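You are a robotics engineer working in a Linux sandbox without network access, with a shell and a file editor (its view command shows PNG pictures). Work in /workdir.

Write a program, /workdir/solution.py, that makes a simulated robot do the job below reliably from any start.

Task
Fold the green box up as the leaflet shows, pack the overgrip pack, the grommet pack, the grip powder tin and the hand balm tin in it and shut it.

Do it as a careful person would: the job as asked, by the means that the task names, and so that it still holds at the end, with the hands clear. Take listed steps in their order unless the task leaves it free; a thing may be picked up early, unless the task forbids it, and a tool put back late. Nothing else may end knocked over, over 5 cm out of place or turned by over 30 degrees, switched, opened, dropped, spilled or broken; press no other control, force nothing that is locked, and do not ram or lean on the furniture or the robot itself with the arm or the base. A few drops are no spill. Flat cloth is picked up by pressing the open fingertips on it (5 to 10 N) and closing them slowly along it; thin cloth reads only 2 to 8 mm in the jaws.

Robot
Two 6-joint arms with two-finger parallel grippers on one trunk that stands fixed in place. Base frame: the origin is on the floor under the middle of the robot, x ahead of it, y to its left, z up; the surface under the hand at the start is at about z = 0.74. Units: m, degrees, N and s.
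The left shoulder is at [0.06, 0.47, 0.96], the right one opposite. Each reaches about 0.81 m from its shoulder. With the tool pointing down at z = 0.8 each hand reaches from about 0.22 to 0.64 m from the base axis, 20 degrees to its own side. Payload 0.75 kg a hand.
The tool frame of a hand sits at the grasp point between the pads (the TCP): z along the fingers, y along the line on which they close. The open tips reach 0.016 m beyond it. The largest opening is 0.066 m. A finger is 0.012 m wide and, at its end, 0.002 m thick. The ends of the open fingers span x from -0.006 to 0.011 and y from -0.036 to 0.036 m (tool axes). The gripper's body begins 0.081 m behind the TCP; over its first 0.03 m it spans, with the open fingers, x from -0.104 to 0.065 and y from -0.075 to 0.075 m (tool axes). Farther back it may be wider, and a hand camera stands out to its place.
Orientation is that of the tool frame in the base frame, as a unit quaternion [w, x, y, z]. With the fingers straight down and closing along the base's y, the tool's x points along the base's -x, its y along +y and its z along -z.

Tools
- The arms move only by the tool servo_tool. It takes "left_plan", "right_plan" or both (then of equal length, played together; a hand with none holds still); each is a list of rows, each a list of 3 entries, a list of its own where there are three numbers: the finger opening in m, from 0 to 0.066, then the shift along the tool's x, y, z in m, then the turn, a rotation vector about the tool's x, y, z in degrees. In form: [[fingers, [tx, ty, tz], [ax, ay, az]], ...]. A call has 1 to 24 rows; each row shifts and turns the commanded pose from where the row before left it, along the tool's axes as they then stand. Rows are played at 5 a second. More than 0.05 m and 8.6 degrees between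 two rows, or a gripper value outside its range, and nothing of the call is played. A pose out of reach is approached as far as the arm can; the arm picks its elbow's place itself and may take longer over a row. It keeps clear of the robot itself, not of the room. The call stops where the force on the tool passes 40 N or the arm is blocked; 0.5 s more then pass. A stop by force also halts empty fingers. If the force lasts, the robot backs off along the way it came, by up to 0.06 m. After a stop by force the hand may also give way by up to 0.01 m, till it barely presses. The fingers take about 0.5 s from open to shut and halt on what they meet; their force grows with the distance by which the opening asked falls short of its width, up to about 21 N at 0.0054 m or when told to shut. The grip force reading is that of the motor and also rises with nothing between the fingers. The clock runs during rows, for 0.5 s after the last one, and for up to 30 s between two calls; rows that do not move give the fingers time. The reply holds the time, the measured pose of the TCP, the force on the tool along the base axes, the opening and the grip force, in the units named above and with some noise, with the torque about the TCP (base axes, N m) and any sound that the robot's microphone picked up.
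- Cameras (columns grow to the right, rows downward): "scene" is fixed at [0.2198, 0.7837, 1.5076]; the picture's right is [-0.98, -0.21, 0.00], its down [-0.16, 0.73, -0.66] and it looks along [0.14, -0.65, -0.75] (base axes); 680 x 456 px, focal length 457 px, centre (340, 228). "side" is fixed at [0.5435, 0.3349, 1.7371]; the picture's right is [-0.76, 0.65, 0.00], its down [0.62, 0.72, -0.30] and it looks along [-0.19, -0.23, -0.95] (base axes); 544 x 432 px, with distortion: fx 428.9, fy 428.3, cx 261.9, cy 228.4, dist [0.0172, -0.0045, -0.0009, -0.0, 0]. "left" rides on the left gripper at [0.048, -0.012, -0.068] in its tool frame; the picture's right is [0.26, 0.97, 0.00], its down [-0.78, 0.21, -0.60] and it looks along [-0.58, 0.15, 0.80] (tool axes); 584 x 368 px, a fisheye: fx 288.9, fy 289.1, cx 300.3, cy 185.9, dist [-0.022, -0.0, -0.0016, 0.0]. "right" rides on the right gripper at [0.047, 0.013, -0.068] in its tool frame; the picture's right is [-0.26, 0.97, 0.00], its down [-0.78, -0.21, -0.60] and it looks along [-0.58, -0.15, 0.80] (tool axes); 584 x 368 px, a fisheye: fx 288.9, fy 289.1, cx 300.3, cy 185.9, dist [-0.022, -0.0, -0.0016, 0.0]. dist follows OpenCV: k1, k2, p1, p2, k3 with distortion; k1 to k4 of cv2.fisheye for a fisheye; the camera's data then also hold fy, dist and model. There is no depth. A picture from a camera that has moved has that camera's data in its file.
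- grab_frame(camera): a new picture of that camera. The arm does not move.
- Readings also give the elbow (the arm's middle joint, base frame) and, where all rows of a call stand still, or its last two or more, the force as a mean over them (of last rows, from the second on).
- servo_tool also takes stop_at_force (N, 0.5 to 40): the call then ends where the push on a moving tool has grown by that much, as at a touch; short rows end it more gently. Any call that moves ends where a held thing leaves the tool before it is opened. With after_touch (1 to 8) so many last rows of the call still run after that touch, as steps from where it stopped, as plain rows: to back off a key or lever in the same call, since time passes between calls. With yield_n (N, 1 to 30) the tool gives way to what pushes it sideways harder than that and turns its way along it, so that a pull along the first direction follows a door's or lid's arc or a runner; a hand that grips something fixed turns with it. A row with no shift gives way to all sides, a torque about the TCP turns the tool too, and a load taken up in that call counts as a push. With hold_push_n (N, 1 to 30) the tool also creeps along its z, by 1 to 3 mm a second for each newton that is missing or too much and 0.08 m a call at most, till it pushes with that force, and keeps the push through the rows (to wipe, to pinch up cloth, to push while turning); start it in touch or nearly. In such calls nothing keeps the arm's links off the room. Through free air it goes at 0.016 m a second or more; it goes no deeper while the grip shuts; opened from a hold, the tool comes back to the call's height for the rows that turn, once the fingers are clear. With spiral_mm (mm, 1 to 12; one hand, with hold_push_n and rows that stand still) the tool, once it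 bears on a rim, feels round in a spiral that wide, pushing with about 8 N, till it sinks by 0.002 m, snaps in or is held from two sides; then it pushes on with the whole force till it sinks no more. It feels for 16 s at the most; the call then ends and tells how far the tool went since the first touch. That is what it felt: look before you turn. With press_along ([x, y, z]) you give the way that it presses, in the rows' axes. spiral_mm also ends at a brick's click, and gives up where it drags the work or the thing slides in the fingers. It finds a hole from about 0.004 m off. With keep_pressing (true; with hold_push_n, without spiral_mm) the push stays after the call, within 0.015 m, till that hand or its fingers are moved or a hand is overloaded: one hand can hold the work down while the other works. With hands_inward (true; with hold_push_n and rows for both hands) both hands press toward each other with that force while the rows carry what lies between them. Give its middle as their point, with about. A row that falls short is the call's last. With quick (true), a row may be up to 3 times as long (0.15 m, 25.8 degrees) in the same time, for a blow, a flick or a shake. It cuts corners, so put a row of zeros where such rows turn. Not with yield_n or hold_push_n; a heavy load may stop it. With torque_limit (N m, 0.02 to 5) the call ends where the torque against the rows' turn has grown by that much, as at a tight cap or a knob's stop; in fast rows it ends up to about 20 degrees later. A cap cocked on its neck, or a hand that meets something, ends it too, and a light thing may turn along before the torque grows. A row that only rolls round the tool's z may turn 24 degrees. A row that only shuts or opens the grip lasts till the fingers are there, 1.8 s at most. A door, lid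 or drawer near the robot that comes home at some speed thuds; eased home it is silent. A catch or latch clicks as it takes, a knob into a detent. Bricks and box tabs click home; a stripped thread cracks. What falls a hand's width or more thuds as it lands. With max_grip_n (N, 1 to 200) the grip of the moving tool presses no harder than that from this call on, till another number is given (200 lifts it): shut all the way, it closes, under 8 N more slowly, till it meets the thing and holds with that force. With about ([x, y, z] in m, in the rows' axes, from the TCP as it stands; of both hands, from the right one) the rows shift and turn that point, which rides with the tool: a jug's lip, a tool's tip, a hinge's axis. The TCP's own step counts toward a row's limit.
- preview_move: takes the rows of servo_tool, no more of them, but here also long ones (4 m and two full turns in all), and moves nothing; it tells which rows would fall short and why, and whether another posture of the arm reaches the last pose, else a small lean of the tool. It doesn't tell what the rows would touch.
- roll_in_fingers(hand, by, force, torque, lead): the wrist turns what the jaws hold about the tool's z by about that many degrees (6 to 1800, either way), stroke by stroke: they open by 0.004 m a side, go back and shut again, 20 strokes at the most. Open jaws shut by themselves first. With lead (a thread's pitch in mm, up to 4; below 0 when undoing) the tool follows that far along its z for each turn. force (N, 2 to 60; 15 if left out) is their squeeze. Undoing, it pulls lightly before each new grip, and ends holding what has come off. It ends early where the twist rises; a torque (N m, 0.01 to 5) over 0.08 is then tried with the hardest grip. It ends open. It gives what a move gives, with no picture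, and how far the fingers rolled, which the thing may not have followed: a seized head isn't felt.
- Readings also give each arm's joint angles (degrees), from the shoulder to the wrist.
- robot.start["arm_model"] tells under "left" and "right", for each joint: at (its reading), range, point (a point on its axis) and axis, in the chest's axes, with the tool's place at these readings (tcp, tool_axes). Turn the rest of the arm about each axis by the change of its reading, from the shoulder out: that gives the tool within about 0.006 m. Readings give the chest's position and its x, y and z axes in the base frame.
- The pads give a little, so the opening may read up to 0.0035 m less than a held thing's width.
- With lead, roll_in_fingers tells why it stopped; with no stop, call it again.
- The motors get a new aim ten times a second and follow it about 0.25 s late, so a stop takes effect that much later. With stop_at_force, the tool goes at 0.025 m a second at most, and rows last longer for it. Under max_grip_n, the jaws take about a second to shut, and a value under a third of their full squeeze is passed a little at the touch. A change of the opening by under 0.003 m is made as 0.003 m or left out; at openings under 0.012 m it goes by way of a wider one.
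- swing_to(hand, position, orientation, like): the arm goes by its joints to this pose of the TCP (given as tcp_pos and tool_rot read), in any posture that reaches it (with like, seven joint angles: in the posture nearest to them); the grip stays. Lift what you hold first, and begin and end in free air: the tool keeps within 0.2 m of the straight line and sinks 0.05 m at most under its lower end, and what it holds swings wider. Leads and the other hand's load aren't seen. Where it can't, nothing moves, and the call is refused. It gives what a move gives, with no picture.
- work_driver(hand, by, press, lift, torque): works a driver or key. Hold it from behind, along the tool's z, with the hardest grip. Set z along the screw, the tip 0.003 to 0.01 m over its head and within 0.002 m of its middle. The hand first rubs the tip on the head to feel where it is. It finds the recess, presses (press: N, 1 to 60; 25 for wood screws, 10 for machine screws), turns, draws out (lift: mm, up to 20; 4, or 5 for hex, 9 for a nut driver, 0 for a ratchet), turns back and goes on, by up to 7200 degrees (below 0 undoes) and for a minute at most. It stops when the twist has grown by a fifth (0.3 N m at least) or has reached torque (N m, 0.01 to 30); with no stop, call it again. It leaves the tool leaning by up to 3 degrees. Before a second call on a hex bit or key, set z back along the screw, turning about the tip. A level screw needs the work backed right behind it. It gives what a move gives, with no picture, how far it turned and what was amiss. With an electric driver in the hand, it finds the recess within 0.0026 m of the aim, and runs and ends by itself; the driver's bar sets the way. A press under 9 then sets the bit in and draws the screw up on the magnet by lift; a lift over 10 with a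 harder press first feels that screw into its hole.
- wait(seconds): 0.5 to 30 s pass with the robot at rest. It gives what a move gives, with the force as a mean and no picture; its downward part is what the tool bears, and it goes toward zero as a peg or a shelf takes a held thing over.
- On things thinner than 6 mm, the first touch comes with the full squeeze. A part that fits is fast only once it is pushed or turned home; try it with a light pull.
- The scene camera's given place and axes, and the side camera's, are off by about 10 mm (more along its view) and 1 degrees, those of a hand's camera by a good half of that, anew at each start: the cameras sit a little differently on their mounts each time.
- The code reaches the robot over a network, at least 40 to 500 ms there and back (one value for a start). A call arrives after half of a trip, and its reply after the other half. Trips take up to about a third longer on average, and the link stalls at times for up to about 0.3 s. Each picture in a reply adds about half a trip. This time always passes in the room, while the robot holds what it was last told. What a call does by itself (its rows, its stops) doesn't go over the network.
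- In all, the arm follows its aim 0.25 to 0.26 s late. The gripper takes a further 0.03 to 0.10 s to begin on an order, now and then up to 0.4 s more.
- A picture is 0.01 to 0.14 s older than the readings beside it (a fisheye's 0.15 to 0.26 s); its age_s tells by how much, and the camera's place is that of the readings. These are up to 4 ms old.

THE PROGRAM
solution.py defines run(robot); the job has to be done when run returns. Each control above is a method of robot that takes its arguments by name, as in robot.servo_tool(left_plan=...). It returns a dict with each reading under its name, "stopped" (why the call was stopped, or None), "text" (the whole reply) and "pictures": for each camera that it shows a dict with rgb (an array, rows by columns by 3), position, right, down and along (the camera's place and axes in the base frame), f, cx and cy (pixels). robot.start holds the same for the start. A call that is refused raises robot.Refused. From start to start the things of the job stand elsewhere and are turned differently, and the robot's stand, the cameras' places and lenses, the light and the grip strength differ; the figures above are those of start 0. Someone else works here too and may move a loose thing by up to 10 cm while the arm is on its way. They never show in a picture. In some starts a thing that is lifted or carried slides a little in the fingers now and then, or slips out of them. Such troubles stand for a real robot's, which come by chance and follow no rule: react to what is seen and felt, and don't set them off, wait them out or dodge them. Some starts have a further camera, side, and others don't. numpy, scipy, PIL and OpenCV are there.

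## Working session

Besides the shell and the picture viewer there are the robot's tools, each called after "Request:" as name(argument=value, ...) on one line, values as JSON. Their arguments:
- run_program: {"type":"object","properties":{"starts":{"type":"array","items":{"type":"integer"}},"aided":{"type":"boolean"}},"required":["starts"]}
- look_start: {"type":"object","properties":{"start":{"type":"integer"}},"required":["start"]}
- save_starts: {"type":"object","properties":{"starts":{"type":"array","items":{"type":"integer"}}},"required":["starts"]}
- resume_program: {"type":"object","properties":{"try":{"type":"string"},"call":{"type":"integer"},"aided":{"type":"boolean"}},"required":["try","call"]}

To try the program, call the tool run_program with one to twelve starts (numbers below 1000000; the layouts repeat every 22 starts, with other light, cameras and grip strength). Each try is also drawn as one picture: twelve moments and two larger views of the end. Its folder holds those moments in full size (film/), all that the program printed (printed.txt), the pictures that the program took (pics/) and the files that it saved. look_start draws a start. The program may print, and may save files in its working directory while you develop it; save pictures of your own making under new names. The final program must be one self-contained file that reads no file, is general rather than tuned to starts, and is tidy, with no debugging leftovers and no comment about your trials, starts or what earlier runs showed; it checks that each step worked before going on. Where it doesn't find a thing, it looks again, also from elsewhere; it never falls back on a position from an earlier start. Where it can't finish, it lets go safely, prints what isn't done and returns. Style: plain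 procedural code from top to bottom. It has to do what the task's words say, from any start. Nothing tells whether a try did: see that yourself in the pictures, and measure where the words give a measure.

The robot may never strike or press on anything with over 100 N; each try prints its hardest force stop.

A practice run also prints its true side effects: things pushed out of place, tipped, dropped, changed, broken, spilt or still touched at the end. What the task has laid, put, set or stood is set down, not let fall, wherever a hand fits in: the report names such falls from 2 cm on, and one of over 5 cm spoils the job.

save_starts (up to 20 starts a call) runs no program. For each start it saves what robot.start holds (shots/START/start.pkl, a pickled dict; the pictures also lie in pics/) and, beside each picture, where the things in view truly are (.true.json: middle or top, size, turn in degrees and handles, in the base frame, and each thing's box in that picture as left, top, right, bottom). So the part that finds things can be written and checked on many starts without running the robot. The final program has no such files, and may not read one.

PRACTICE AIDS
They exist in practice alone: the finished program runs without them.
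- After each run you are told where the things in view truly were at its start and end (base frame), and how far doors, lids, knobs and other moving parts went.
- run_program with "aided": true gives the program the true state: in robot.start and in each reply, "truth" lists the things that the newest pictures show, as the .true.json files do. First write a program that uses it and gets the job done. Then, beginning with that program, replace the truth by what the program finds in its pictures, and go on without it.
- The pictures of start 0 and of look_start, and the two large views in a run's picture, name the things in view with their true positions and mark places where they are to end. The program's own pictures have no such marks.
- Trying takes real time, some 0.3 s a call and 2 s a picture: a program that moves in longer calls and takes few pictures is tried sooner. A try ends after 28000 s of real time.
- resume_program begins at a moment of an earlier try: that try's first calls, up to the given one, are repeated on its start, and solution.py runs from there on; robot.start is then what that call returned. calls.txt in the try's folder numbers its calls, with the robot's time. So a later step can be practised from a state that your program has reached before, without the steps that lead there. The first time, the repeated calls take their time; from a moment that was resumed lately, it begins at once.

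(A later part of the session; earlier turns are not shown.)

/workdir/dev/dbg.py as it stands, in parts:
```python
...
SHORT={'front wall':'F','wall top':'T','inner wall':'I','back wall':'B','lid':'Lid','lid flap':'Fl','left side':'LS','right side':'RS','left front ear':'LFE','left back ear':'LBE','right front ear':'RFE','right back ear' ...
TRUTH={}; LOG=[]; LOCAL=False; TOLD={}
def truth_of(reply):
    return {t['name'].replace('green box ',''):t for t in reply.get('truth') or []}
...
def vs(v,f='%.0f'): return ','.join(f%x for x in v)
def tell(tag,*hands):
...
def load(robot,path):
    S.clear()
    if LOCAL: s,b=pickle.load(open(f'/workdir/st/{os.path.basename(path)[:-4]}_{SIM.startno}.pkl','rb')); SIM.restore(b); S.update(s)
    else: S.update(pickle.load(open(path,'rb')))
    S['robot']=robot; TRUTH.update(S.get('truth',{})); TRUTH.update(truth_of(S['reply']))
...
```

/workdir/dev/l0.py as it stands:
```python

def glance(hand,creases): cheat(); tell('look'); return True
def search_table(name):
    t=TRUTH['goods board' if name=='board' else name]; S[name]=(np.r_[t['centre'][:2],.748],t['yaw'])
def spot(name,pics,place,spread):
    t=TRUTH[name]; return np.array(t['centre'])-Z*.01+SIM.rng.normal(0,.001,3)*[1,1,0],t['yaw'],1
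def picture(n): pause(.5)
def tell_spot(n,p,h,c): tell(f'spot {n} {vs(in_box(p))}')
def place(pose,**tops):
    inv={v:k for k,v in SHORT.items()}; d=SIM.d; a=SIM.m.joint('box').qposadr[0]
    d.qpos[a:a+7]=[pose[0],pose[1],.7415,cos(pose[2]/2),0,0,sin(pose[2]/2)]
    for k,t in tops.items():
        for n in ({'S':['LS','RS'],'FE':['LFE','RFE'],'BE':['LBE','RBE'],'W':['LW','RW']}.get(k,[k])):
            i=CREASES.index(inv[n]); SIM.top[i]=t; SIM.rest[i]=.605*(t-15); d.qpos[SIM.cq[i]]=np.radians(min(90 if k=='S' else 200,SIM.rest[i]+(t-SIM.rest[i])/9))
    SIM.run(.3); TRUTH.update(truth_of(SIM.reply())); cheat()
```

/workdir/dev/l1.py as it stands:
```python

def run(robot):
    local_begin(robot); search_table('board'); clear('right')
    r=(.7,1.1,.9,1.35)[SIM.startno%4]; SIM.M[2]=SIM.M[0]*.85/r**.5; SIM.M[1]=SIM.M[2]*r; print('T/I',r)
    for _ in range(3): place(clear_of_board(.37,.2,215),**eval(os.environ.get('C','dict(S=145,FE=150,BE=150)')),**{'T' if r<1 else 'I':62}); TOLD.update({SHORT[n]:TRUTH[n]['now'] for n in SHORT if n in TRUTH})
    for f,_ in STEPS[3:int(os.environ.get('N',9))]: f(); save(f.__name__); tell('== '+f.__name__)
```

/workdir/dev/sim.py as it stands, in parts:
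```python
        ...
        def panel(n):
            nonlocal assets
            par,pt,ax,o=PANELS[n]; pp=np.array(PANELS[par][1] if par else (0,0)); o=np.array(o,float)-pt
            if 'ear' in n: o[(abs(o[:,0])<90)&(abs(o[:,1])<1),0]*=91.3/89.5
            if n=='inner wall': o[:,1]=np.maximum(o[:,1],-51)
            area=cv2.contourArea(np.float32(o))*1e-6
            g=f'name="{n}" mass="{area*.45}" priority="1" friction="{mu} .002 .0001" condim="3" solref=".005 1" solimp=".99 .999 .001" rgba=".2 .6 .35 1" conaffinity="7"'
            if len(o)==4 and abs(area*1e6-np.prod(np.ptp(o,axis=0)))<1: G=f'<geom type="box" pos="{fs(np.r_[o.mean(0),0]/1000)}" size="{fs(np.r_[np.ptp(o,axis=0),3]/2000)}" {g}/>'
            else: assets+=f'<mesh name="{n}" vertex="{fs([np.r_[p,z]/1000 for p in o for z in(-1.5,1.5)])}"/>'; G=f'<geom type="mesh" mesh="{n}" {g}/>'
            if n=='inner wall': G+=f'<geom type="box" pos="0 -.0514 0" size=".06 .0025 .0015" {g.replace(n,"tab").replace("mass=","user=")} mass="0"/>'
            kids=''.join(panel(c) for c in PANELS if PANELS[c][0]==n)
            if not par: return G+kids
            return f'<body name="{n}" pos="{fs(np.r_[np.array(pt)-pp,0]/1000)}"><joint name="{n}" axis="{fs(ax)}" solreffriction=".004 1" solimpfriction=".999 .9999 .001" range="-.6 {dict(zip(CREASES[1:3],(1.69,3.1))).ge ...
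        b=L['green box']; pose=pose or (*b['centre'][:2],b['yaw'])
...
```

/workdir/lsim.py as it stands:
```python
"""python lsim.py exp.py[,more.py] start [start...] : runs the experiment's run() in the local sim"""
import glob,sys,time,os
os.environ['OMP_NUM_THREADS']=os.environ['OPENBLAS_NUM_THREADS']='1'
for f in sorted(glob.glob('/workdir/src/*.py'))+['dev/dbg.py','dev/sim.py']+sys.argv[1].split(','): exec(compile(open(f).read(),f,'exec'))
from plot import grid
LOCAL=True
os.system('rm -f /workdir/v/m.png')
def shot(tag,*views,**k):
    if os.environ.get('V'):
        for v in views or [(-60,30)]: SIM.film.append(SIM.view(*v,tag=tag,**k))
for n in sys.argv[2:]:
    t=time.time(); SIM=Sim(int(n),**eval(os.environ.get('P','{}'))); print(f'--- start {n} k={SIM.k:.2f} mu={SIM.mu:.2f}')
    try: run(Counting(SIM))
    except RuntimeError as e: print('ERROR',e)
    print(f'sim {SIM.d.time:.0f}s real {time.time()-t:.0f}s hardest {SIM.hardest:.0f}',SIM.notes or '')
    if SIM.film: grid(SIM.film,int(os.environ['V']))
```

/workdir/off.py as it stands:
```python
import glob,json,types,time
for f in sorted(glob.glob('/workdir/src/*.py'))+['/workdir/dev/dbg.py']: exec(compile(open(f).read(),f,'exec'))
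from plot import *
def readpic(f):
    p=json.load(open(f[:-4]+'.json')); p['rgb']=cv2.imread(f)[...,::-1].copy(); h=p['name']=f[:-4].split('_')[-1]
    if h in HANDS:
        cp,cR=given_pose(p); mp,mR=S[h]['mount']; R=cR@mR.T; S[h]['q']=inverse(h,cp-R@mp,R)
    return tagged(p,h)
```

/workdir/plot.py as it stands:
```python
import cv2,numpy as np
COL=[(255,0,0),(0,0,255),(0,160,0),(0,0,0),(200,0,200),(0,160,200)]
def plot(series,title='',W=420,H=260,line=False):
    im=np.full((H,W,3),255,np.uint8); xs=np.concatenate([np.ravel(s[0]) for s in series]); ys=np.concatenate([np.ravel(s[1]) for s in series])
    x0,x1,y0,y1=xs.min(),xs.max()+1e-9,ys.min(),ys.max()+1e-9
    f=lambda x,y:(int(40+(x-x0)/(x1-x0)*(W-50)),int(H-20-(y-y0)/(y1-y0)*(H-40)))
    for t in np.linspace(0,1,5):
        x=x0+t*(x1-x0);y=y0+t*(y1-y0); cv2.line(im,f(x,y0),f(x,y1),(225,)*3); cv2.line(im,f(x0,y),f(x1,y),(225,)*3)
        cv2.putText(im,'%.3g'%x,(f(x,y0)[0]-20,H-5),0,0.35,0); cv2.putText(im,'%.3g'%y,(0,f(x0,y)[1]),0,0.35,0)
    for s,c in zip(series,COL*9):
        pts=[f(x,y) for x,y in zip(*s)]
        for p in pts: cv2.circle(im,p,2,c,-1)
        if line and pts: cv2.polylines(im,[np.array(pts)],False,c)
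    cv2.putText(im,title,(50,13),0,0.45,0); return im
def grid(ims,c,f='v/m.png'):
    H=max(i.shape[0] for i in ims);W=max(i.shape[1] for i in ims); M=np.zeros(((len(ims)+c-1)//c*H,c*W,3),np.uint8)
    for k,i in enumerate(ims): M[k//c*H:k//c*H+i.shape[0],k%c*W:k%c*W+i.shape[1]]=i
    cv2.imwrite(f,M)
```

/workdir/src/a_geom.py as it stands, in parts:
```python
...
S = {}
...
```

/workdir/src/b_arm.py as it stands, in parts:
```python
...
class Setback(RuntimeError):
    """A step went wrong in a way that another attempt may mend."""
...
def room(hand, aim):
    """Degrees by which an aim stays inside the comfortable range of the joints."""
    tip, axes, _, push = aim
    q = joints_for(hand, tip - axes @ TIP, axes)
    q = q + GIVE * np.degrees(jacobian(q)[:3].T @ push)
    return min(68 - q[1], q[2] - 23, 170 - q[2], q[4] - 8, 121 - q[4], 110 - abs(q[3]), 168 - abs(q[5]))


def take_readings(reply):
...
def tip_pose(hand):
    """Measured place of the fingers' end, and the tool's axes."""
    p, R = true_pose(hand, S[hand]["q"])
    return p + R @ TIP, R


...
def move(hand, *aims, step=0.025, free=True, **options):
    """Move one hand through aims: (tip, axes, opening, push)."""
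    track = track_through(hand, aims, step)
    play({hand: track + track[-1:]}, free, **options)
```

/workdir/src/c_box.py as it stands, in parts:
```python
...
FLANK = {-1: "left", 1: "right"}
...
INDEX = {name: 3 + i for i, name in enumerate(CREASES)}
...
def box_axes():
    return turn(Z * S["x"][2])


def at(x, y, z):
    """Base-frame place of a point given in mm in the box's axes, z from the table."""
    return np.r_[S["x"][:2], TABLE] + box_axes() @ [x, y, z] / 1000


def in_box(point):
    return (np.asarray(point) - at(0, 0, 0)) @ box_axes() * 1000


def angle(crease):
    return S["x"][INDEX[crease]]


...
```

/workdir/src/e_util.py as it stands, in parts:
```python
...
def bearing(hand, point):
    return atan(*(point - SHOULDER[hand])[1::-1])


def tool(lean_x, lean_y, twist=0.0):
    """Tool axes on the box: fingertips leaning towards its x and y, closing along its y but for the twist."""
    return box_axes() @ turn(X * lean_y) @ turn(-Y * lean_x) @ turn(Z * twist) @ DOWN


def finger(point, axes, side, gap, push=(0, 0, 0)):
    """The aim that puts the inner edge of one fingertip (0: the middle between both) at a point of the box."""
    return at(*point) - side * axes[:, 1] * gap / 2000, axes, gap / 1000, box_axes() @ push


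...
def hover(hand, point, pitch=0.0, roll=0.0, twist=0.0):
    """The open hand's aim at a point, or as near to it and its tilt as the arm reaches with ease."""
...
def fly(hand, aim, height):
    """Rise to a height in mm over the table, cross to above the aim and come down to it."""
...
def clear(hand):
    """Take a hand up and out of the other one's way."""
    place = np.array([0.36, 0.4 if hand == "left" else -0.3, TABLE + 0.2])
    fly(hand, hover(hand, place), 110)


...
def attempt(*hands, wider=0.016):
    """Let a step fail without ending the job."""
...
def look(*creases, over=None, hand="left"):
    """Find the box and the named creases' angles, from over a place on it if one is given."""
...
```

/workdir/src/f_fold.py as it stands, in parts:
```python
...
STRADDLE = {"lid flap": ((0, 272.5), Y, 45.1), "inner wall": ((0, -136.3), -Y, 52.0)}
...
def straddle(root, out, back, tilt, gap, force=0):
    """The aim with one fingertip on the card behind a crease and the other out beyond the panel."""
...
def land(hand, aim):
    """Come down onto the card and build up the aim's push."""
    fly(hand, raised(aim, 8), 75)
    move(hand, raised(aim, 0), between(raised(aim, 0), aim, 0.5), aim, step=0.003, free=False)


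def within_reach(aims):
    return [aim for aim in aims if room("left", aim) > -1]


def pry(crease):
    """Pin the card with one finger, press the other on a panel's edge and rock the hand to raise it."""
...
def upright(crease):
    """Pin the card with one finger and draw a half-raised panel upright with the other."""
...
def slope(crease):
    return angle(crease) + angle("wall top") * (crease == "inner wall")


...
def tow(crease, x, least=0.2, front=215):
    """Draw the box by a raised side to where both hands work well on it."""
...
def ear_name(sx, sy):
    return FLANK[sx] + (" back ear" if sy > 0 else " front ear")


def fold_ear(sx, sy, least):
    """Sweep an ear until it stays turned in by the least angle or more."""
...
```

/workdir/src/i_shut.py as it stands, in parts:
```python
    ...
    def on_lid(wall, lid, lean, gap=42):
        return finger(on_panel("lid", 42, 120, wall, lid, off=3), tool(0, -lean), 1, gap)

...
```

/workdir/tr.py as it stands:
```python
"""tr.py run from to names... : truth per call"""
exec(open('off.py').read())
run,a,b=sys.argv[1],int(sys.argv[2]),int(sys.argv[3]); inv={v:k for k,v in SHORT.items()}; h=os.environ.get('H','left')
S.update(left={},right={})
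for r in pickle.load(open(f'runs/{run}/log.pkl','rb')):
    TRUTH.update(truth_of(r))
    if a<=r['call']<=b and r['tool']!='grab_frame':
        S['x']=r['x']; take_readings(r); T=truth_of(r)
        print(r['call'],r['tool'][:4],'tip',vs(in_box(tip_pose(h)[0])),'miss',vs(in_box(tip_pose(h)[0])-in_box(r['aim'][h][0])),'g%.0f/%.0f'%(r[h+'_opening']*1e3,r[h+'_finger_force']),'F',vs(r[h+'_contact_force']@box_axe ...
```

```bash
cd /workdir && grep -HE "look 0\.[0-7]" runs/05[36]_*/out.txt | awk '{m=$3; for(i=4;i<=5;i++) if($i<=1 && $i>m && $i !~ /\//) m=$i; if(m<0.76) print}' | sed -E 's/runs.//; s/.out.txt//; s/ : .*//; s/look ([0-9.]+) [0-9.]+ ([0-9.]+) /\1 \2 /' | cut -c1-140
```

```text
053_start12:[108] 0.75 0.75 207/248 230/307 114/163 err 1,-2,0 RS~-1(60): RS=60 x=445 yaw=14  
053_start12:[277] 0.68 0.68 114/161 251/360 115/170 err 0,0,0 RS~-12(74): RS=74 RFE=86 y=194  
053_start12:[287] 0.58 0.58 93/154 206/314 180/337 err 1,-0,0 RS~-12(74): LS=86 x=377  
053_start12:[300] 0.61 0.61 67/125 249/367 157/266 err 2,-0,0 RS~-12(74): LS=73 LFE=86 x=371  
053_start12:[323] 0.67 0.67 139/207 223/305 116/183 err 1,0,0 RS~-12(74) RBE~98(87): RBE=87 y=192  
053_start12:[379] 0.54 0.54 107/173 204/336 57/159 err 1,-11,-0 T~-0(7) I~47(35) RS~-12(74) RBE~98(87): T=7 I=35 y=209  
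053_start12:[384] 0.58 0.58 106/170 236/332 96/233 err 1,-1,0 T~-0(7) I~41(35) RS~-12(74):   
053_start12:[394] 0.60 0.60 85/150 207/310 190/335 err 1,-0,-0 T~-0(7) I~41(35) RS~-12(74): LS=86 x=371 y=206  
053_start12:[580] 0.73 0.73 116/143 220/269 56/113 err 2,-1,-0
053_start19:[279] 0.73 0.73 188/269 179/208 121/174 err 4,-1,0 RS~-6(70): RS=70 RFE=86 x=365 y=204  
053_start19:[292] 0.67 0.67 210/311 222/302 151/246 err 6,-1,0 RS~-6(69): LS=72 LFE=85 x=358 y=206  
053_start2:[268] 0.73 0.73 251/333 227/291 113/170 err -4,-1,-0 RS~-10(73): RS=73 RFE=87 y=291  
053_start2:[278] 0.69 0.69 312/407 252/316 193/353 err -3,-1,-0 RS~-10(73): LS=86 x=387  
053_start2:[291] 0.72 0.72 228/295 258/325 147/242 err -3,-1,-1 RS~-11(72): LS=79 LFE=72 x=374 y=291 yaw=-10  
053_start2:[303] 0.71 0.71 212/286 255/324 154/245 err -3,-1,-0 RS~-12(71): LS=80 RS=71 LFE=71 x=361 y=293 yaw=-13  
053_start2:[315] 0.65 0.65 154/261 231/297 154/253 err -2,-1,-0 RS~-13(70): LS=79 LFE=71 x=348 y=296 yaw=-15  
053_start2:[325] 0.67 0.67 307/404 256/351 191/352 err -3,-1,-0 RS~-11(71): LS=86 x=369 y=285 yaw=-8  
053_start2:[337] 0.72 0.72 219/287 250/320 157/248 err -3,-1,-1 RS~-12(70): LS=78 RS=70 LFE=70 x=356 yaw=-10  
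053_start3:[122] 0.74 0.74 221/254 184/269 90/130 err 5,-0,-0 RFE~0(-9) RBE~-0(-9): RS=86 RFE=-9 RBE=-9 x=312  
053_start3:[268] 0.67 0.67 188/278 173/209 104/187 err 6,1,-0 RS~-7(71): RS=71 RFE=85 x=369 y=198  
053_start3:[281] 0.68 0.68 258/342 256/372 143/234 err 6,0,0 RS~-7(71): LS=73 LFE=86 x=365 y=198  
053_start3:[408] 0.64 0.64 234/270 148/292 82/149 err 5,0,0 F~66(52) T~-0(35) I~107(72): F=52 T=35 I=72 B=0 LS=86 RS=86 LFE=86 RFE=85 x=361 
053_start6:[281] 0.68 0.68 182/237 225/318 154/261 err 5,2,0 RS~-6(72) RFE~100(85): LS=70 LFE=87 x=369 y=191  
053_start6:[408] 0.64 0.64 225/302 118/189 78/153 err 7,2,0 F~68(52) T~-0(42) I~30(70): F=52 T=42 I=70 LS=86 RS=86 LFE=87 RFE=85 y=114  
053_start6:[446] 0.70 0.70 240/263 148/248 96/170 err 6,2,0 F~49(20) T~-0(38) I~40(55) RFE~84(53): F=20 T=38 I=55 B=-0 RFE=53 x=383 yaw=-8 t
056_start10:[538] 0.64 0.64 196/329 190/264 94/142 err 5,-0,-0 F~90(52) T~-0(9) I~94(80): F=52 T=9 I=80 B=-0 LS=87 RS=86 LFE=86 RFE=85 x=369
056_start13:[98] 0.66 0.66 116/178 164/258 107/131 err 3,-2,-0
056_start13:[111] 0.60 0.60 105/169 154/253 66/102 err 3,-2,0 RFE~0(-8) RBE~0(-8): RS=85 RFE=-8 RBE=-8 y=161  
056_start13:[133] 0.53 0.53 36/166 249/280 0/76 err -8,3,-0 LS~-0(14) RFE~-0(-7) RBE~0(-8): x=399 y=194 tilt=5  
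056_start24:[340] 0.60 0.60 189/282 192/307 0/33 err 2,-3,-1 T~-0(9) I~99(1): x=370 yaw=-9 tilt=4  
056_start6:[180] 0.65 0.65 107/158 203/226 0/75 err 12,1,1 LS~24(19) RS~79(84) RFE~-0(-6) RBE~-0(-6): B=-2 x=404 y=188 tilt=5  
```

```bash
cd /workdir && python tr.py 056_start13 471 488 RW Lid B; cat > t30.py <<'E'
exec(open('off.py').read())
import re,collections
st=collections.defaultdict(list)
for d in sorted(sum([glob.glob(f'runs/{n}_*') for n in sys.argv[1:]],[])):
    calls={int(m[1]) for m in re.finditer(r'\[(\d+)\] rocked',open(f'{d}/out.txt').read())}
    S.update(left={},right={}); TRUTH.clear(); L=pickle.load(open(f'{d}/log.pkl','rb')); seq=collections.defaultdict(list)
    for r in L:
        TRUTH.update(truth_of(r)); c=r['call']
        if c+1 in calls or c+2 in calls:
            S['x']=r['x']; take_readings(r); a=r['aim']['left']
            if abs(a[1][2,1])<.1 and abs(a[3][2]+22)<.1:
                p=in_box(a[0]); cr=min(STRADDLE,key=lambda n:np.linalg.norm(np.array(STRADDLE[n][0])+20*STRADDLE[n][1][:2]-p[:2])); rest=TRUTH[cr]['now']+TRUTH['wall top']['now']*(cr=='inner wall'); fz=r['left_contact_force'][2]
                tip,R=tip_pose('left'); out=box_axes()@STRADDLE[cr][1]; tilt=np.degrees(np.arcsin(R[2,1]*np.sign(R[:,1]@out)))
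        if c in calls and cr:
            now=TRUTH[cr]['now']+TRUTH['wall top']['now']*(cr=='inner wall'); seq[cr].append(now); st[cr].append((now>42,rest,fz,tilt)); cr=None
    print(d[5:],' '.join(f"{SHORT[k]}:{vs(v)}" for k,v in seq.items()))
for k,v in st.items():
    v=np.array(v); print(k,len(v),'%.2f'%v[:,0].mean(),'ok',v[v[:,0]>0,1:].mean(0),'bad',v[v[:,0]==0,1:].mean(0))
E
python t30.py 053 056
```

```text
471 serv tip 102,216,76 miss 0,-1,1 g63/0 F -16,6,-1 q -29,34,86,19,68,65 box 354,114,-8 RW=9 Lid=0 B=-0
472 serv tip 102,217,12 miss 0,0,1 g63/0 F 4,-3,6 q -28,41,87,20,60,62 box 354,114,-8 RW=9 Lid=0 B=-0
473 serv tip 100,218,3 miss -2,1,-0 g63/0 F 7,-4,22 q -28,42,88,20,59,62 box 354,114,-8 RW=9 Lid=0 B=-0
474 serv tip 87,218,20 miss -2,1,-2 g46/0 F 7,-1,19 q -38,31,124,102,34,-34 box 351,114,-7 RW=10 Lid=0 B=-0
475 wait tip 86,218,20 miss -2,1,-2 g46/0 F 8,0,18 q -38,31,124,102,34,-35 box 351,114,-7 RW=10 Lid=0 B=-0
476 serv tip 94,218,27 miss -2,1,-1 g65/0 F -5,2,4 q -37,31,123,99,34,-31 box 351,114,-7 RW=10 Lid=0 B=-0
477 serv tip 95,218,52 miss 0,1,-1 g66/0 F 10,-6,-10 q -37,26,123,94,34,-24 box 351,114,-7 RW=10 Lid=0 B=-0
480 wait tip 95,219,52 miss -0,2,-1 g66/0 F 9,-5,-10 q -37,26,123,94,34,-24 box 351,114,-7 RW=10 Lid=0 B=-0
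482 serv tip 101,215,75 miss -0,-2,0 g63/0 F -16,5,1 q -29,34,88,19,67,64 box 351,114,-7 RW=10 Lid=0 B=-0
483 serv tip 101,218,11 miss -0,1,-0 g63/0 F 4,-2,5 q -28,41,89,20,60,62 box 351,114,-7 RW=10 Lid=0 B=-0
484 serv tip 99,219,3 miss -2,2,-0 g63/0 F 0,-0,24 q -28,42,89,20,59,61 box 351,114,-7 RW=10 Lid=0 B=-0
485 serv tip 86,219,20 miss -2,2,-2 g46/0 F 7,0,18 q -38,31,125,101,35,-35 box 347,113,-6 RW=10 Lid=0 B=-0
486 wait tip 86,219,20 miss -2,2,-2 g45/0 F 6,1,17 q -38,31,125,101,35,-35 box 347,113,-6 RW=10 Lid=0 B=-0
487 serv tip 93,219,27 miss -2,2,-1 g65/0 F -7,3,5 q -38,30,124,99,35,-32 box 347,113,-6 RW=10 Lid=0 B=-0
488 serv tip 95,217,52 miss -0,0,-1 g66/0 F 9,-7,-11 q -38,26,124,93,34,-25 box 347,113,-7 RW=10 Lid=0 B=-0
053_start12 RS:14,20,20,68,69 LS:50,78 I:50,22,25,73 RW:18,70 LW:55,79 Fl:56,53,81
053_start19 RS:12,18,67 LS:14,21,22,71 I:5,15,17,53,57,75 RW:14,64 LW:16,24,75 Fl:17,64
053_start2 RS:18,62 LS:3,54,57
053_start23 RS:15,20,66 LS:9,22,59,81 I:6,12,57,72 RW:5,56,77 LW:9,17,23,26,75 Fl:18,65
053_start3 RS:16,25,75 LS:51,77 I:10,62,76
053_start4 
053_start5 RS:14,62 LS:51,72 I:48,61,74 RW:18,21,71 LW:16,27,63 Fl:10,27,81
053_start6 RS:1,18,61 LS:12,20,71 I:9,56,72
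053_start7 RS:50,69 LS:7,68 I:47,61,25,73 RW:14,14,24,59,84 LW:55,63 Fl:54,60
053_start9 RS:15,66 LS:19,71 I:5,11,11,18,21,23,75 RW:11,62 LW:16,22,73 Fl:18,64
056_start10 RS:17,21,67 LS:12,58,79 I:9,13,66,81
056_start11 RS:12,14,68 LS:51,64 I:50,20,21,70 RW:18,53,63 LW:56,82 Fl:20,71
056_start13 RS:5,9,59 LS:13,24,56,80 I:10,16,66,82 RW:0,9,10,10,11,10,11,12,12,11,11,12,11,61
056_start14 RS:7,69 LS:51,73 I:11,60,70 RW:3,5,4,22,73 LW:52,56,59 Fl:20,72
056_start15 RS:2,20,21,69 LS:50,74 I:0,0,6,57,71
056_start16 RS:0,0,0,0,0,0,10,15,64 LS:13,70 I:8,12,59,78 RW:13,19,70 LW:4,22,24,75 Fl:15,21,65
056_start17 RS:3,53,72 LS:7,51,72 I:46,11,65,58 RW:6,18,23,65 LW:52,75 Fl:18,65
056_start24 RS:16,22,47,23,73 LS:5,26,76 I:5,10,58,50,70 RW:12,17,65 LW:20,71 Fl:7,22,58
056_start26 RS:12,17,21,69 LS:14,21,27,71 I:10,12,13,64,25,75 RW:22,24,73 LW:19,52,75 Fl:6,57,78
056_start3 RS:16,63 LS:50,77 I:5,57,69 RW:7,8,11,64 LW:14,71 Fl:15,22,73
056_start6 RS:7,8,16,21,69 LS:0,4,19,56,80 I:6,14,57,12,22,73 RW:11,22,72 LW:17,68 Fl:5,53,76
056_start8 RS:12,14,12,15,15,65 LS:7,25,78 I:2,7,17,22,22,23,74 RW:18,20,21,21,22,22,72 LW:2,57,80 Fl:28,58,83
right side 74 0.34 ok [19.2 23.5 -2.2] bad [ 6.2 23.3 -2.2]
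left side 59 0.58 ok [18.1 25.2 -2.2] bad [ 5.1 26.  -2.1]
inner wall 89 0.48 ok [16.4 23.2 -2.2] bad [ 9.2 23.2 -2.2]
right lid wing 66 0.29 ok [19.4 23.1 -2.2] bad [ 8.1 23.4 -2.2]
left lid wing 41 0.56 ok [18.1 23.1 -2.1] bad [ 7.1 23.7 -1.9]
lid flap 38 0.55 ok [19.3 22.3 -2.2] bad [ 3.1 23.  -2.1]
```

```bash
cd /workdir && cat > ed.py <<'E'
def sub(f,a,b):
    f='/workdir/src/'+[x for x in __import__('os').listdir('/workdir/src') if x.startswith(f+'_')][0]
    s=open(f).read(); assert s.count(a)==1,(f,a,s.count(a)); open(f,'w').write(s.replace(a,b))
E
python - <<'E'
from ed import sub
sub('b','''        short = max(map(float, re.findall(r"short by ([\\d.]+) m", S["reply"]["text"])), default=0)
        stopped = S["reply"]["stopped"] or "a pose is out of reach" * (short > 0.012)
''','''        shortfalls = re.findall(r"short by ([\\d.]+) m and ([\\d.]+)", S["reply"]["text"])
        short = max((float(way) + float(degrees) / 500 for way, degrees in shortfalls), default=0)
        stopped = S["reply"]["stopped"] or "a pose is out of reach" * (short > 0.012)
        for hand in tracks:
            S[hand]["doubt"] = S[hand]["doubt"] + np.diag([short] * 3 + [500 * short] * 3) ** 2
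''')
sub('e','def glance(hand, creases):','def glance(hand, creases, least=0.55):')
sub('e','[(0.55, *before)]','[(least, *before)]')
sub('e','return share > 0.55','return share > least')
sub('e','''def look(*creases, over=None, hand="left"):
    """Find the box and the named creases' angles, from over a place on it if one is given."""
    if over is None and glance(hand, creases):
        return
    x, y = over or (0, 0)
    for point in ((x, y, 110), (x / 2, y / 2, 190), (x / 2 - 60, y / 2, 250)):
        twist = S["x"][2] - bearing(hand, at(*point))
        fly(hand, hover(hand, at(*point), 0, 0, twist) if hand == "left" else hover(hand, at(*point), 20), 100)
        if glance(hand, creases):
            return
''','''def look(*creases, over):
    """Find the box and the named creases' angles, with the left hand over a place on it."""
    x, y = over
    for point, least in ((at(x, y, 110), 0.7), (at(x / 2, y / 2, 190), 0.66), (at(x / 2 - 60, y / 2, 250), 0.55)):
        fly("left", hover("left", point, 0, 0, S["x"][2] - bearing("left", point)), 100)
        if glance("left", creases, least):
            return
''')
sub('f','def pry(crease):','def pry(crease, tries):')
sub('f','''    back = min(12, 62.5 - reach)
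    land("left", straddle(root, out, back, -2, back + reach + 6, 22))
    steps = [(-2, 0), (-2, 4.5), (-2, 4.5), (0, 4.5), (2, 4.5), (4, 7.5)] + [(tilt, 7.5) for tilt in range(6, 45, 4)]
    move("left", *within_reach([straddle(root, out, back, tilt, back + reach - squeeze, 22) for tilt, squeeze in steps]),
         step=0.002, free=False)
''','''    back, force, low = min(12, 62.5 - reach), min(29, 23 + 2 * tries), -2 - (tries % 3) * (rest < 5)
    land("left", straddle(root, out, back, low, back + reach + 6, force))
    steps = [(low, 0), (low, 4.5), (low, 4.5), (0, 4.5), (2, 4.5), (4, 7.5)] + [(tilt, 7.5) for tilt in range(6, 45, 4)]
    aims = [straddle(root, out, back, tilt, back + reach - squeeze, force) for tilt, squeeze in steps]
    move("left", *[aim for aim in aims if room("left", aim) > -1], step=0.002, free=False)
''')
sub('f','''def within_reach(aims):
    return [aim for aim in aims if room("left", aim) > -1]


''','')
sub('f','47 if crease == "inner wall" else 61','47 if crease == "inner wall" else max(61, angle(crease))')
sub('f','''def fold(crease, least, most=None):
    """Work a panel's crease until it stands by itself at the least angle or more."""
    root, out, _ = STRADDLE[crease]
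    for _ in range(14):
        if slope(crease) >= least:
            return
        with attempt("left"):
            if slope(crease) < 29:
                pry(crease)
''','''def measure(crease):
    """Find a panel's angle: from where the hand is while it lies low, else from above."""
    (root, out, _), expected = STRADDLE[crease], angle(crease)
    if expected > 45 or not glance("left", [crease], 0.72) or angle(crease) > 50:
        S["x"][INDEX[crease]] = expected
        look(crease, over=root - 20 * out[:2])


def fold(crease, least, most=None, home=None):
    """Work a panel's crease until it stands by itself at the least angle or more."""
    for tries in range(24):
        if slope(crease) >= least:
            return
        if home and tries % 6 == 5:
            tow(*home)
        with attempt("left"):
            if slope(crease) < 29:
                pry(crease, tries)
''')
sub('f','''        look(crease, over=tuple(root - 20 * out[:2]) if slope(crease) > 60 else None)
''','''        measure(crease)
''')
sub('f','''    tow("right side", 0.39)
    fold("left side", 76, 150)''','''    tow(*FOR_SIDES)
    fold("left side", 76, 150, FOR_SIDES)''')
sub('f','tow("left side", 0.37)','tow(*FOR_FRONT)')
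sub('g','tow("left side", 0.37)','tow(*FOR_FRONT)')
sub('g','fold("inner wall", 39)','fold("inner wall", 39, home=FOR_FRONT)')
sub('f','def tow(crease, x, least=0.2, front=215):','def tow(crease, x, least, front):')
sub('f','''HEADING = -8     # the box's heading that suits both arms
''','''HEADING = -8     # the box's heading that suits both arms

# Where the box is towed for each stage: the side to take, x, the least y, and the mm to keep free before it.
FOR_SIDES = ("right side", 0.39, 0.2, 215)
FOR_FRONT = ("left side", 0.37, 0.2, 215)
FOR_LID = ("left side", 0.368, 0.11, 92)
''')
sub('f','''        fold(FLANK[sx] + " lid wing", 86, 164)
    fold("lid flap", 50)
    for sx in (1, -1):
        look(ear_name(sx, 1), FLANK[sx] + " lid wing", over=(56 * sx, 130))
        fold_ear(sx, 1, 82)
    tow("left side", 0.36, 0.11, 92)
''','''        fold(FLANK[sx] + " lid wing", 86, 164, FOR_LID)
    fold("lid flap", 50, home=FOR_LID)
    for sx in (-1, 1):
        wing = FLANK[sx] + " lid wing"
        look(ear_name(sx, 1), over=(56 * sx, 60))
        fold_ear(sx, 1, 82)
        measure(wing)
        if angle(wing) < 89:
            with attempt("left"):
                upright(wing)
            measure(wing)
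            fold(wing, 82, 164)
    tow(*FOR_LID)
''')
sub('i','finger((-86, -36, 41), tool(0, 39, 90)','finger((-86, -36, 41), tool(-3, 39, 90)')
E
sed -i 's/def glance(hand,creases):/def glance(hand,creases,least=0):/' dev/l0.py; grep -n "look(" src/*.py | grep -v over= ; for s in 3 26 6 11 14 16 17; do ./lg 056_start$s $(grep "saved pack" runs/056_start$s/out.txt | awk '{print $4+8}') | grep -oE "(hold|lifted|up|taken|backed|guided|let go|press|pressed):[^[]*" | sed -E 's/:.*\|(r) miss ([-0-9,]+).*/:\2/; s/:.*\|l miss ([-0-9,]+).*/:\1/; s/^up//' | tr '\n' ' '; echo; done
```

```text
src/e_util.py:109:    tell_look(results, pics)
src/e_util.py:113:def look(*creases, over):
src/e_util.py:166:        tell_look([], pics)
src/i_shut.py:91:    tell_look(results, pics)
hold:-1,-1,-1 lifted:-0,1,1 :-1,-0,-6 :-1,-1,-6 :-1,1,-7 :-1,0,-6 :0,1,-6 :1,0,-4 :1,-0,-4 :0,-1,-4 :-0,-1,-5 :0,0,-4 :-0,1,-5 taken:-1,0,-1 backed:1,1,0 guided:0,-0,-2 let go:-1,0,-2 press:-1,-1,-3 press:-1,-1,-2 pressed:-1,-2,-4 
hold:-1,1,0 lifted:1,-0,-1 :-2,-2,-5 :-1,-1,-6 :-1,-0,-6 :-1,-0,-5 :0,-1,-6 :-1,-2,-5 :-0,-1,-3 :-1,0,-3 :-0,-1,-3 :-0,-1,-3 :-1,-1,-5 taken:-0,2,-0 backed:0,3,-0 guided:2,1,1 let go:0,2,-1 press:0,0,-1 press:0,0,-2 pressed:-0,-0,-3 
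hold:-2,-0,1 lifted:-1,-2,0 :-2,-0,-5 :-2,0,-4 :-2,2,-4 :-1,2,-5 :-1,2,-4 :-1,1,-2 :0,0,-2 :1,1,-3 :0,1,-3 :-0,1,-3 :0,2,-4 taken:-2,1,-1 backed:2,0,-1 guided:-0,2,0 let go:-2,1,-0 press:-2,1,-3 press:-2,-0,-3 pressed:-1,0,-4 
hold:-1,0,-3 lifted:1,-4,-1 :-1,-1,-0 :-1,-0,0 :0,-0,-0 :-1,-0,-0 :-0,0,-1 :0,-1,0 :-0,-1,2 :1,0,2 :1,-1,1 :0,-1,1 :1,-0,1 taken:-1,-1,-2 backed:-0,-0,-0 guided:1,-1,-0 let go:2,-1,-1 press:1,-2,-3 press:1,-2,-2 pressed:1,-3,-4 
hold:-1,-1,-2 lifted:1,-2,-0 :-2,-0,-8 :-1,0,-8 :-1,2,-8 :-1,1,-6 :-0,1,-8 :0,0,-5 :1,0,-3 :1,0,-3 :1,0,-4 :1,1,-4 :-0,1,-8 taken:-1,-0,-2 backed:1,1,-2 guided:1,-1,0 let go:-0,-1,-1 press:-0,-1,-3 press:-0,-2,-2 pressed:-0,-2,-4 
hold:-1,1,-1 lifted:0,-0,-1 :-1,-0,-2 :-1,0,-2 :-2,0,-3 :-2,0,-3 :-1,0,-3 :-1,-1,-1 :-0,-1,-1 :0,-1,-0 :0,-1,-1 :-0,-0,-1 :0,0,-2 taken:1,0,-2 backed:-0,2,-1 guided:2,1,1 let go:1,1,-1 press:0,-1,-2 press:0,-1,-3 pressed:0,-1,-4 
hold:0,0,-0 lifted:0,0,-1 :0,-0,-2 :0,1,-0 :-1,1,-1 :-0,1,-1 :-0,1,-2 :0,0,-1 :1,1,2 :1,0,1 :1,1,1 :1,0,2 :1,0,-1 taken:-1,0,-0 backed:1,1,-1 guided:0,0,-0 let go:-1,1,-2 press:-1,-1,-3 press:-1,-1,-3 pressed:-1,-1,-4 
```

```bash
cd /workdir && python - <<'E'
from ed import sub
sub('e','''def lift_off(''','''def check_arrival(hand, what):
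    if np.linalg.norm(tip_pose(hand)[0] - S[hand]["aim"][0]) > 0.014:
        raise Setback(f"{what} is caught")


def lift_off(''')
sub('i','''        move("left", on_lid(*stage), step=0.008, free=False)
        tell('up', 'left')
''','''        move("left", on_lid(*stage), step=0.008, free=False)
        tell('up', 'left')
        check_arrival("left", "the lid")
''')
sub('i','''    tell('guided', 'right', 'left')
''','''    tell('guided', 'right', 'left')
    check_arrival("right", "the flap")
''')
E
./par dev/l0.py,dev/l1.py 0 3 | ./flt 110 | grep -E "==|ERROR|Error|SETBACK|sim|upright: [RL]W|Trace|line" ; ./mk
```

```text
[35] == lock_front: 
[61] upright: RW=108 x=363 |l miss 2,1,-0 g11/1 |L1/RW:6 L-1/Lid:16 
[77] SETBACK force: force 
[85] SETBACK force: force 
[92] SETBACK force: force 
[100] SETBACK force: force 
[108] SETBACK force: force 
[115] SETBACK force: force 
[129] SETBACK force: force 
[136] SETBACK force: force 
[144] SETBACK force: force 
[151] SETBACK force: force 
[158] SETBACK force: force 
[166] SETBACK force: force 
[174] SETBACK force: force 
[181] SETBACK force: force 
[189] SETBACK force: force 
[197] SETBACK force: force 
[204] SETBACK force: force 
[212] SETBACK force: force 
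[219] SETBACK force: force 
[226] SETBACK force: force 
[234] SETBACK force: force 
[241] SETBACK force: force 
[248] SETBACK force: force 
ERROR the left lid wing does not come up
sim 543s real 47s hardest 47 
[122] SETBACK the inner wall is not down: 
[158] SETBACK the inner wall is not down: 
[194] SETBACK force: force 
[217] SETBACK force: force 
ERROR the front wall does not lock
sim 551s real 60s hardest 45 
```

```bash
cd /workdir && awk '{n=substr($1,2)+0} n>=66 && n<=94' v/o_0.txt | cut -c1-220; head -n 16 v/o_3.txt | cut -c1-200
```

```text
[67] pinched: RW=90 x=366 |l miss 1,-0,1 g3/19 |L1/RW:22 L-1/RW:21 LFE/T:2 RFE/T:1  
[70] bent: RW=159 x=360 y=111 |l miss -0,1,-0 g9/8 |L1/RW:14 L-1/Lid:3 L-1/RW:5 LFE/T:2 RFE/T:1  
[73] look: RW=95 x=365  
[77] STOP: LW=2 force 
[77] SETBACK force:  force 
[81] look:   
[85] STOP: LW=5 y=109 force 
[85] SETBACK force:  force 
[89] look: LW=1  
[92] STOP:  force 
[92] SETBACK force:  force 
--- start 3 k=0.13 mu=0.40
T/I 1.35
[8] upright: T=10 I=77 x=370 y=200 yaw=-8 |l miss -1,-2,-1 g19/0 |F/L1:20 L-1/tab:2  
[11] look: T=1 I=41 y=203  
[19] roof: F=90 T=8 I=57 LFE=91 RFE=91 |r miss 1,-1,-1 g-2/16 |floor/L1:26 floor/L-1:1 I/R-1:5 F/LFE:2 F/RFE:1  
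[21] roof: T=11 I=78 |r miss 1,-1,-2 g-2/15 |floor/L1:26 floor/L-1:1 I/R-1:5 F/LFE:1 F/RFE:1  
[24] both: F=87 T=9 I=116 LS=88 RS=87 y=201 |l miss -1,-0,-5 g41/1 |I/L1:2 F/L-1:1  
[26] rolled: F=91 T=48 I=132 LS=89 RS=89 LBE=88 RBE=88 y=203 |l miss -1,-2,1 g8/23 |I/L1:31 F/L-1:30 F/RFE:3 I/RFE:23  
[35] press 19: F=78 I=134 RS=88 LFE=102 LBE=84 RFE=93 RBE=84 x=368 |r miss -0,-1,-2 g-3/14 |l miss 0,-2,-2 g14/19 |L1/RFE:20 F/L-1:20 I/R-1:17 LFE/R-1:2 F/I:28 F/tab:72 I/RFE:99 RFE/tab:5  
[36] press 25:  |r miss -0,-1,-2 g-3/13 |l miss 0,-2,-3 g14/19 |L1/RFE:18 F/L-1:21 LFE/R1:2 I/R-1:22 F/I:27 F/tab:70 I/RFE:96 RFE/tab:4  
[39] press 30:  |r miss -1,-1,-3 g-3/13 |l miss 0,-2,-3 g14/19 |L1/RFE:18 F/L-1:21 LFE/R1:2 R-1/T:1 I/R-1:25 F/I:26 F/tab:66 I/RFE:91 RFE/tab:4  
[42] press 33:  |r miss -1,-0,-3 g-3/13 |l miss 0,-1,-3 g15/15 |L1/RFE:14 F/L-1:17 LFE/R1:2 R-1/T:1 I/R-1:27 F/I:23 F/tab:56 I/RFE:82  
[45] press 36:  |r miss -1,-0,-3 g-3/12 |l miss -0,-1,-3 g14/19 |L1/RFE:19 F/L-1:20 LFE/R1:2 R-1/T:3 I/R-1:29 F/I:26 F/tab:65 I/RFE:91 RFE/tab:5  
[48] press 38: LS=90 x=366 |r miss -1,-1,-3 g-3/12 |l miss -0,-1,-3 g15/12 |L1/RFE:12 F/L-1:15 LFE/R1:2 R-1/T:2 I/R-1:31 F/I:20 F/tab:48 I/RFE:71  
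[58] press 19: LS=88 x=365 y=205 |r miss 1,-1,-2 g-2/14 |l miss -2,-1,-3 g14/18 |L1/RFE:19 F/L-1:20 LFE/R1:2 I/R-1:13 LFE/R-1:5 F/I:26 F/tab:65 I/RFE:89 RFE/tab:5  
[59] press 25:  |r miss 1,-0,-2 g-2/14 |l miss -2,-1,-3 g14/18 |L1/RFE:19 F/L-1:20 LFE/R1:4 I/R-1:18 LFE/R-1:4 F/I:26 F/tab:65 I/RFE:89 RFE/tab:4  
```

```bash
cd /workdir; sed -i 's/(1.69,3.1)/(1.69,2.22)/' dev/sim.py; for s in 14 16 17; do grep -B1 -A2 "STOP.*force" runs/056_start$s/out.txt | grep -v SETBACK | sed -E 's/\(the readings.*//; s/ [0-9]+\/[0-9]+//g' | cut -c1-130; done; sed -n '126,135p' dev/sim.py | cut -c1-220
```

```text
[62] look 0.93 err 9,-1,-0 : RS=14  
[66] STOP: RS=19 x=360 y=134 stopped in row 7 (left hand): the force on the tool passed its limit at 40 N 
[74] look 0.94 err 10,-0,-0 :   
[205] look 0.91 err -0,2,-1 : LS=15 x=403 y=193  
[209] STOP: LS=21 x=407 stopped in row 7 (left hand): the force on the tool passed its limit at 40 N 
[217] look 0.87 err 0,2,-0 :   
[74] look 0.96 err 5,-4,-0 : RS=26  
[78] STOP: RS=38 x=377 y=264 stopped in row 16 (left hand): the force on the tool passed its limit at 40 N 
[86] look 0.95 err 6,-4,-1 : RS=28 x=373  
--
[144] look 0.96 err 5,-5,-1 RFE~0(-8) RBE~-0(-9): LS=16 x=402 y=240 yaw=-5  
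[148] STOP: LS=22 x=405 stopped in row 7 (left hand): the force on the tool passed its limit at 40 N 
[156] look 0.93 err 5,-4,-1 RFE~0(-8) RBE~-0(-9):   
--
[373] look 0.95 err 5,-4,-1 T~-0(17) I~28(11): T=17 I=11  
[377] STOP: T=27 I=24 x=358 y=275 stopped in row 19 (left hand): the force on the tool passed its limit at 40 N 
[385] look 0.95 err 5,-4,-1 T~-0(17) I~29(11): T=17 I=11 y=277  
            goal={}
            for h,plan in plans.items():
                g,sh,tu=plan[i]; p,R=s.cmd[h]; s.cmd[h]=(p+R@sh,R@turn(tu)); q=inverse(h,s.cmd[h][0]+jit[h][:3],turn(jit[h][3:])@s.cmd[h][1])
                goal[h]=np.clip(q,[-175,-104,12,-175,-105,-175],[175,70,178,175,126,175])-s.off[h]
                if g<=0: s.g[h]=-.006
                elif abs(g-s.g[h])>=.0015: s.g[h]=min(OPEN,s.g[h]+np.sign(g-s.g[h])*max(.003,abs(g-s.g[h])))
            s.run(.2,goal)
            if max(np.linalg.norm(s.F[h]) for h in plans)>40: 
                stopped='force'
                for h in plans: q=np.degrees(s.d.qpos[s.qa[h]:s.qa[h]+6]); s.qc[h]=q; s.cmd[h]=forward(h,q+s.off[h])
```

```bash
cd /workdir && python - <<'E'
from ed import sub
sub('f','''    back, force, low = min(12, 62.5 - reach), min(29, 23 + 2 * tries), -2 - (tries % 3) * (rest < 5)
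''','''    back, force, low = min(12, 62.5 - reach), (22, 22, 22, 25, 20, 27)[tries % 6], -2 - (tries % 3) * (rest < 5)
''')
E
./mk; cp -r src bak/src_0920
```

```text
(no output)
```

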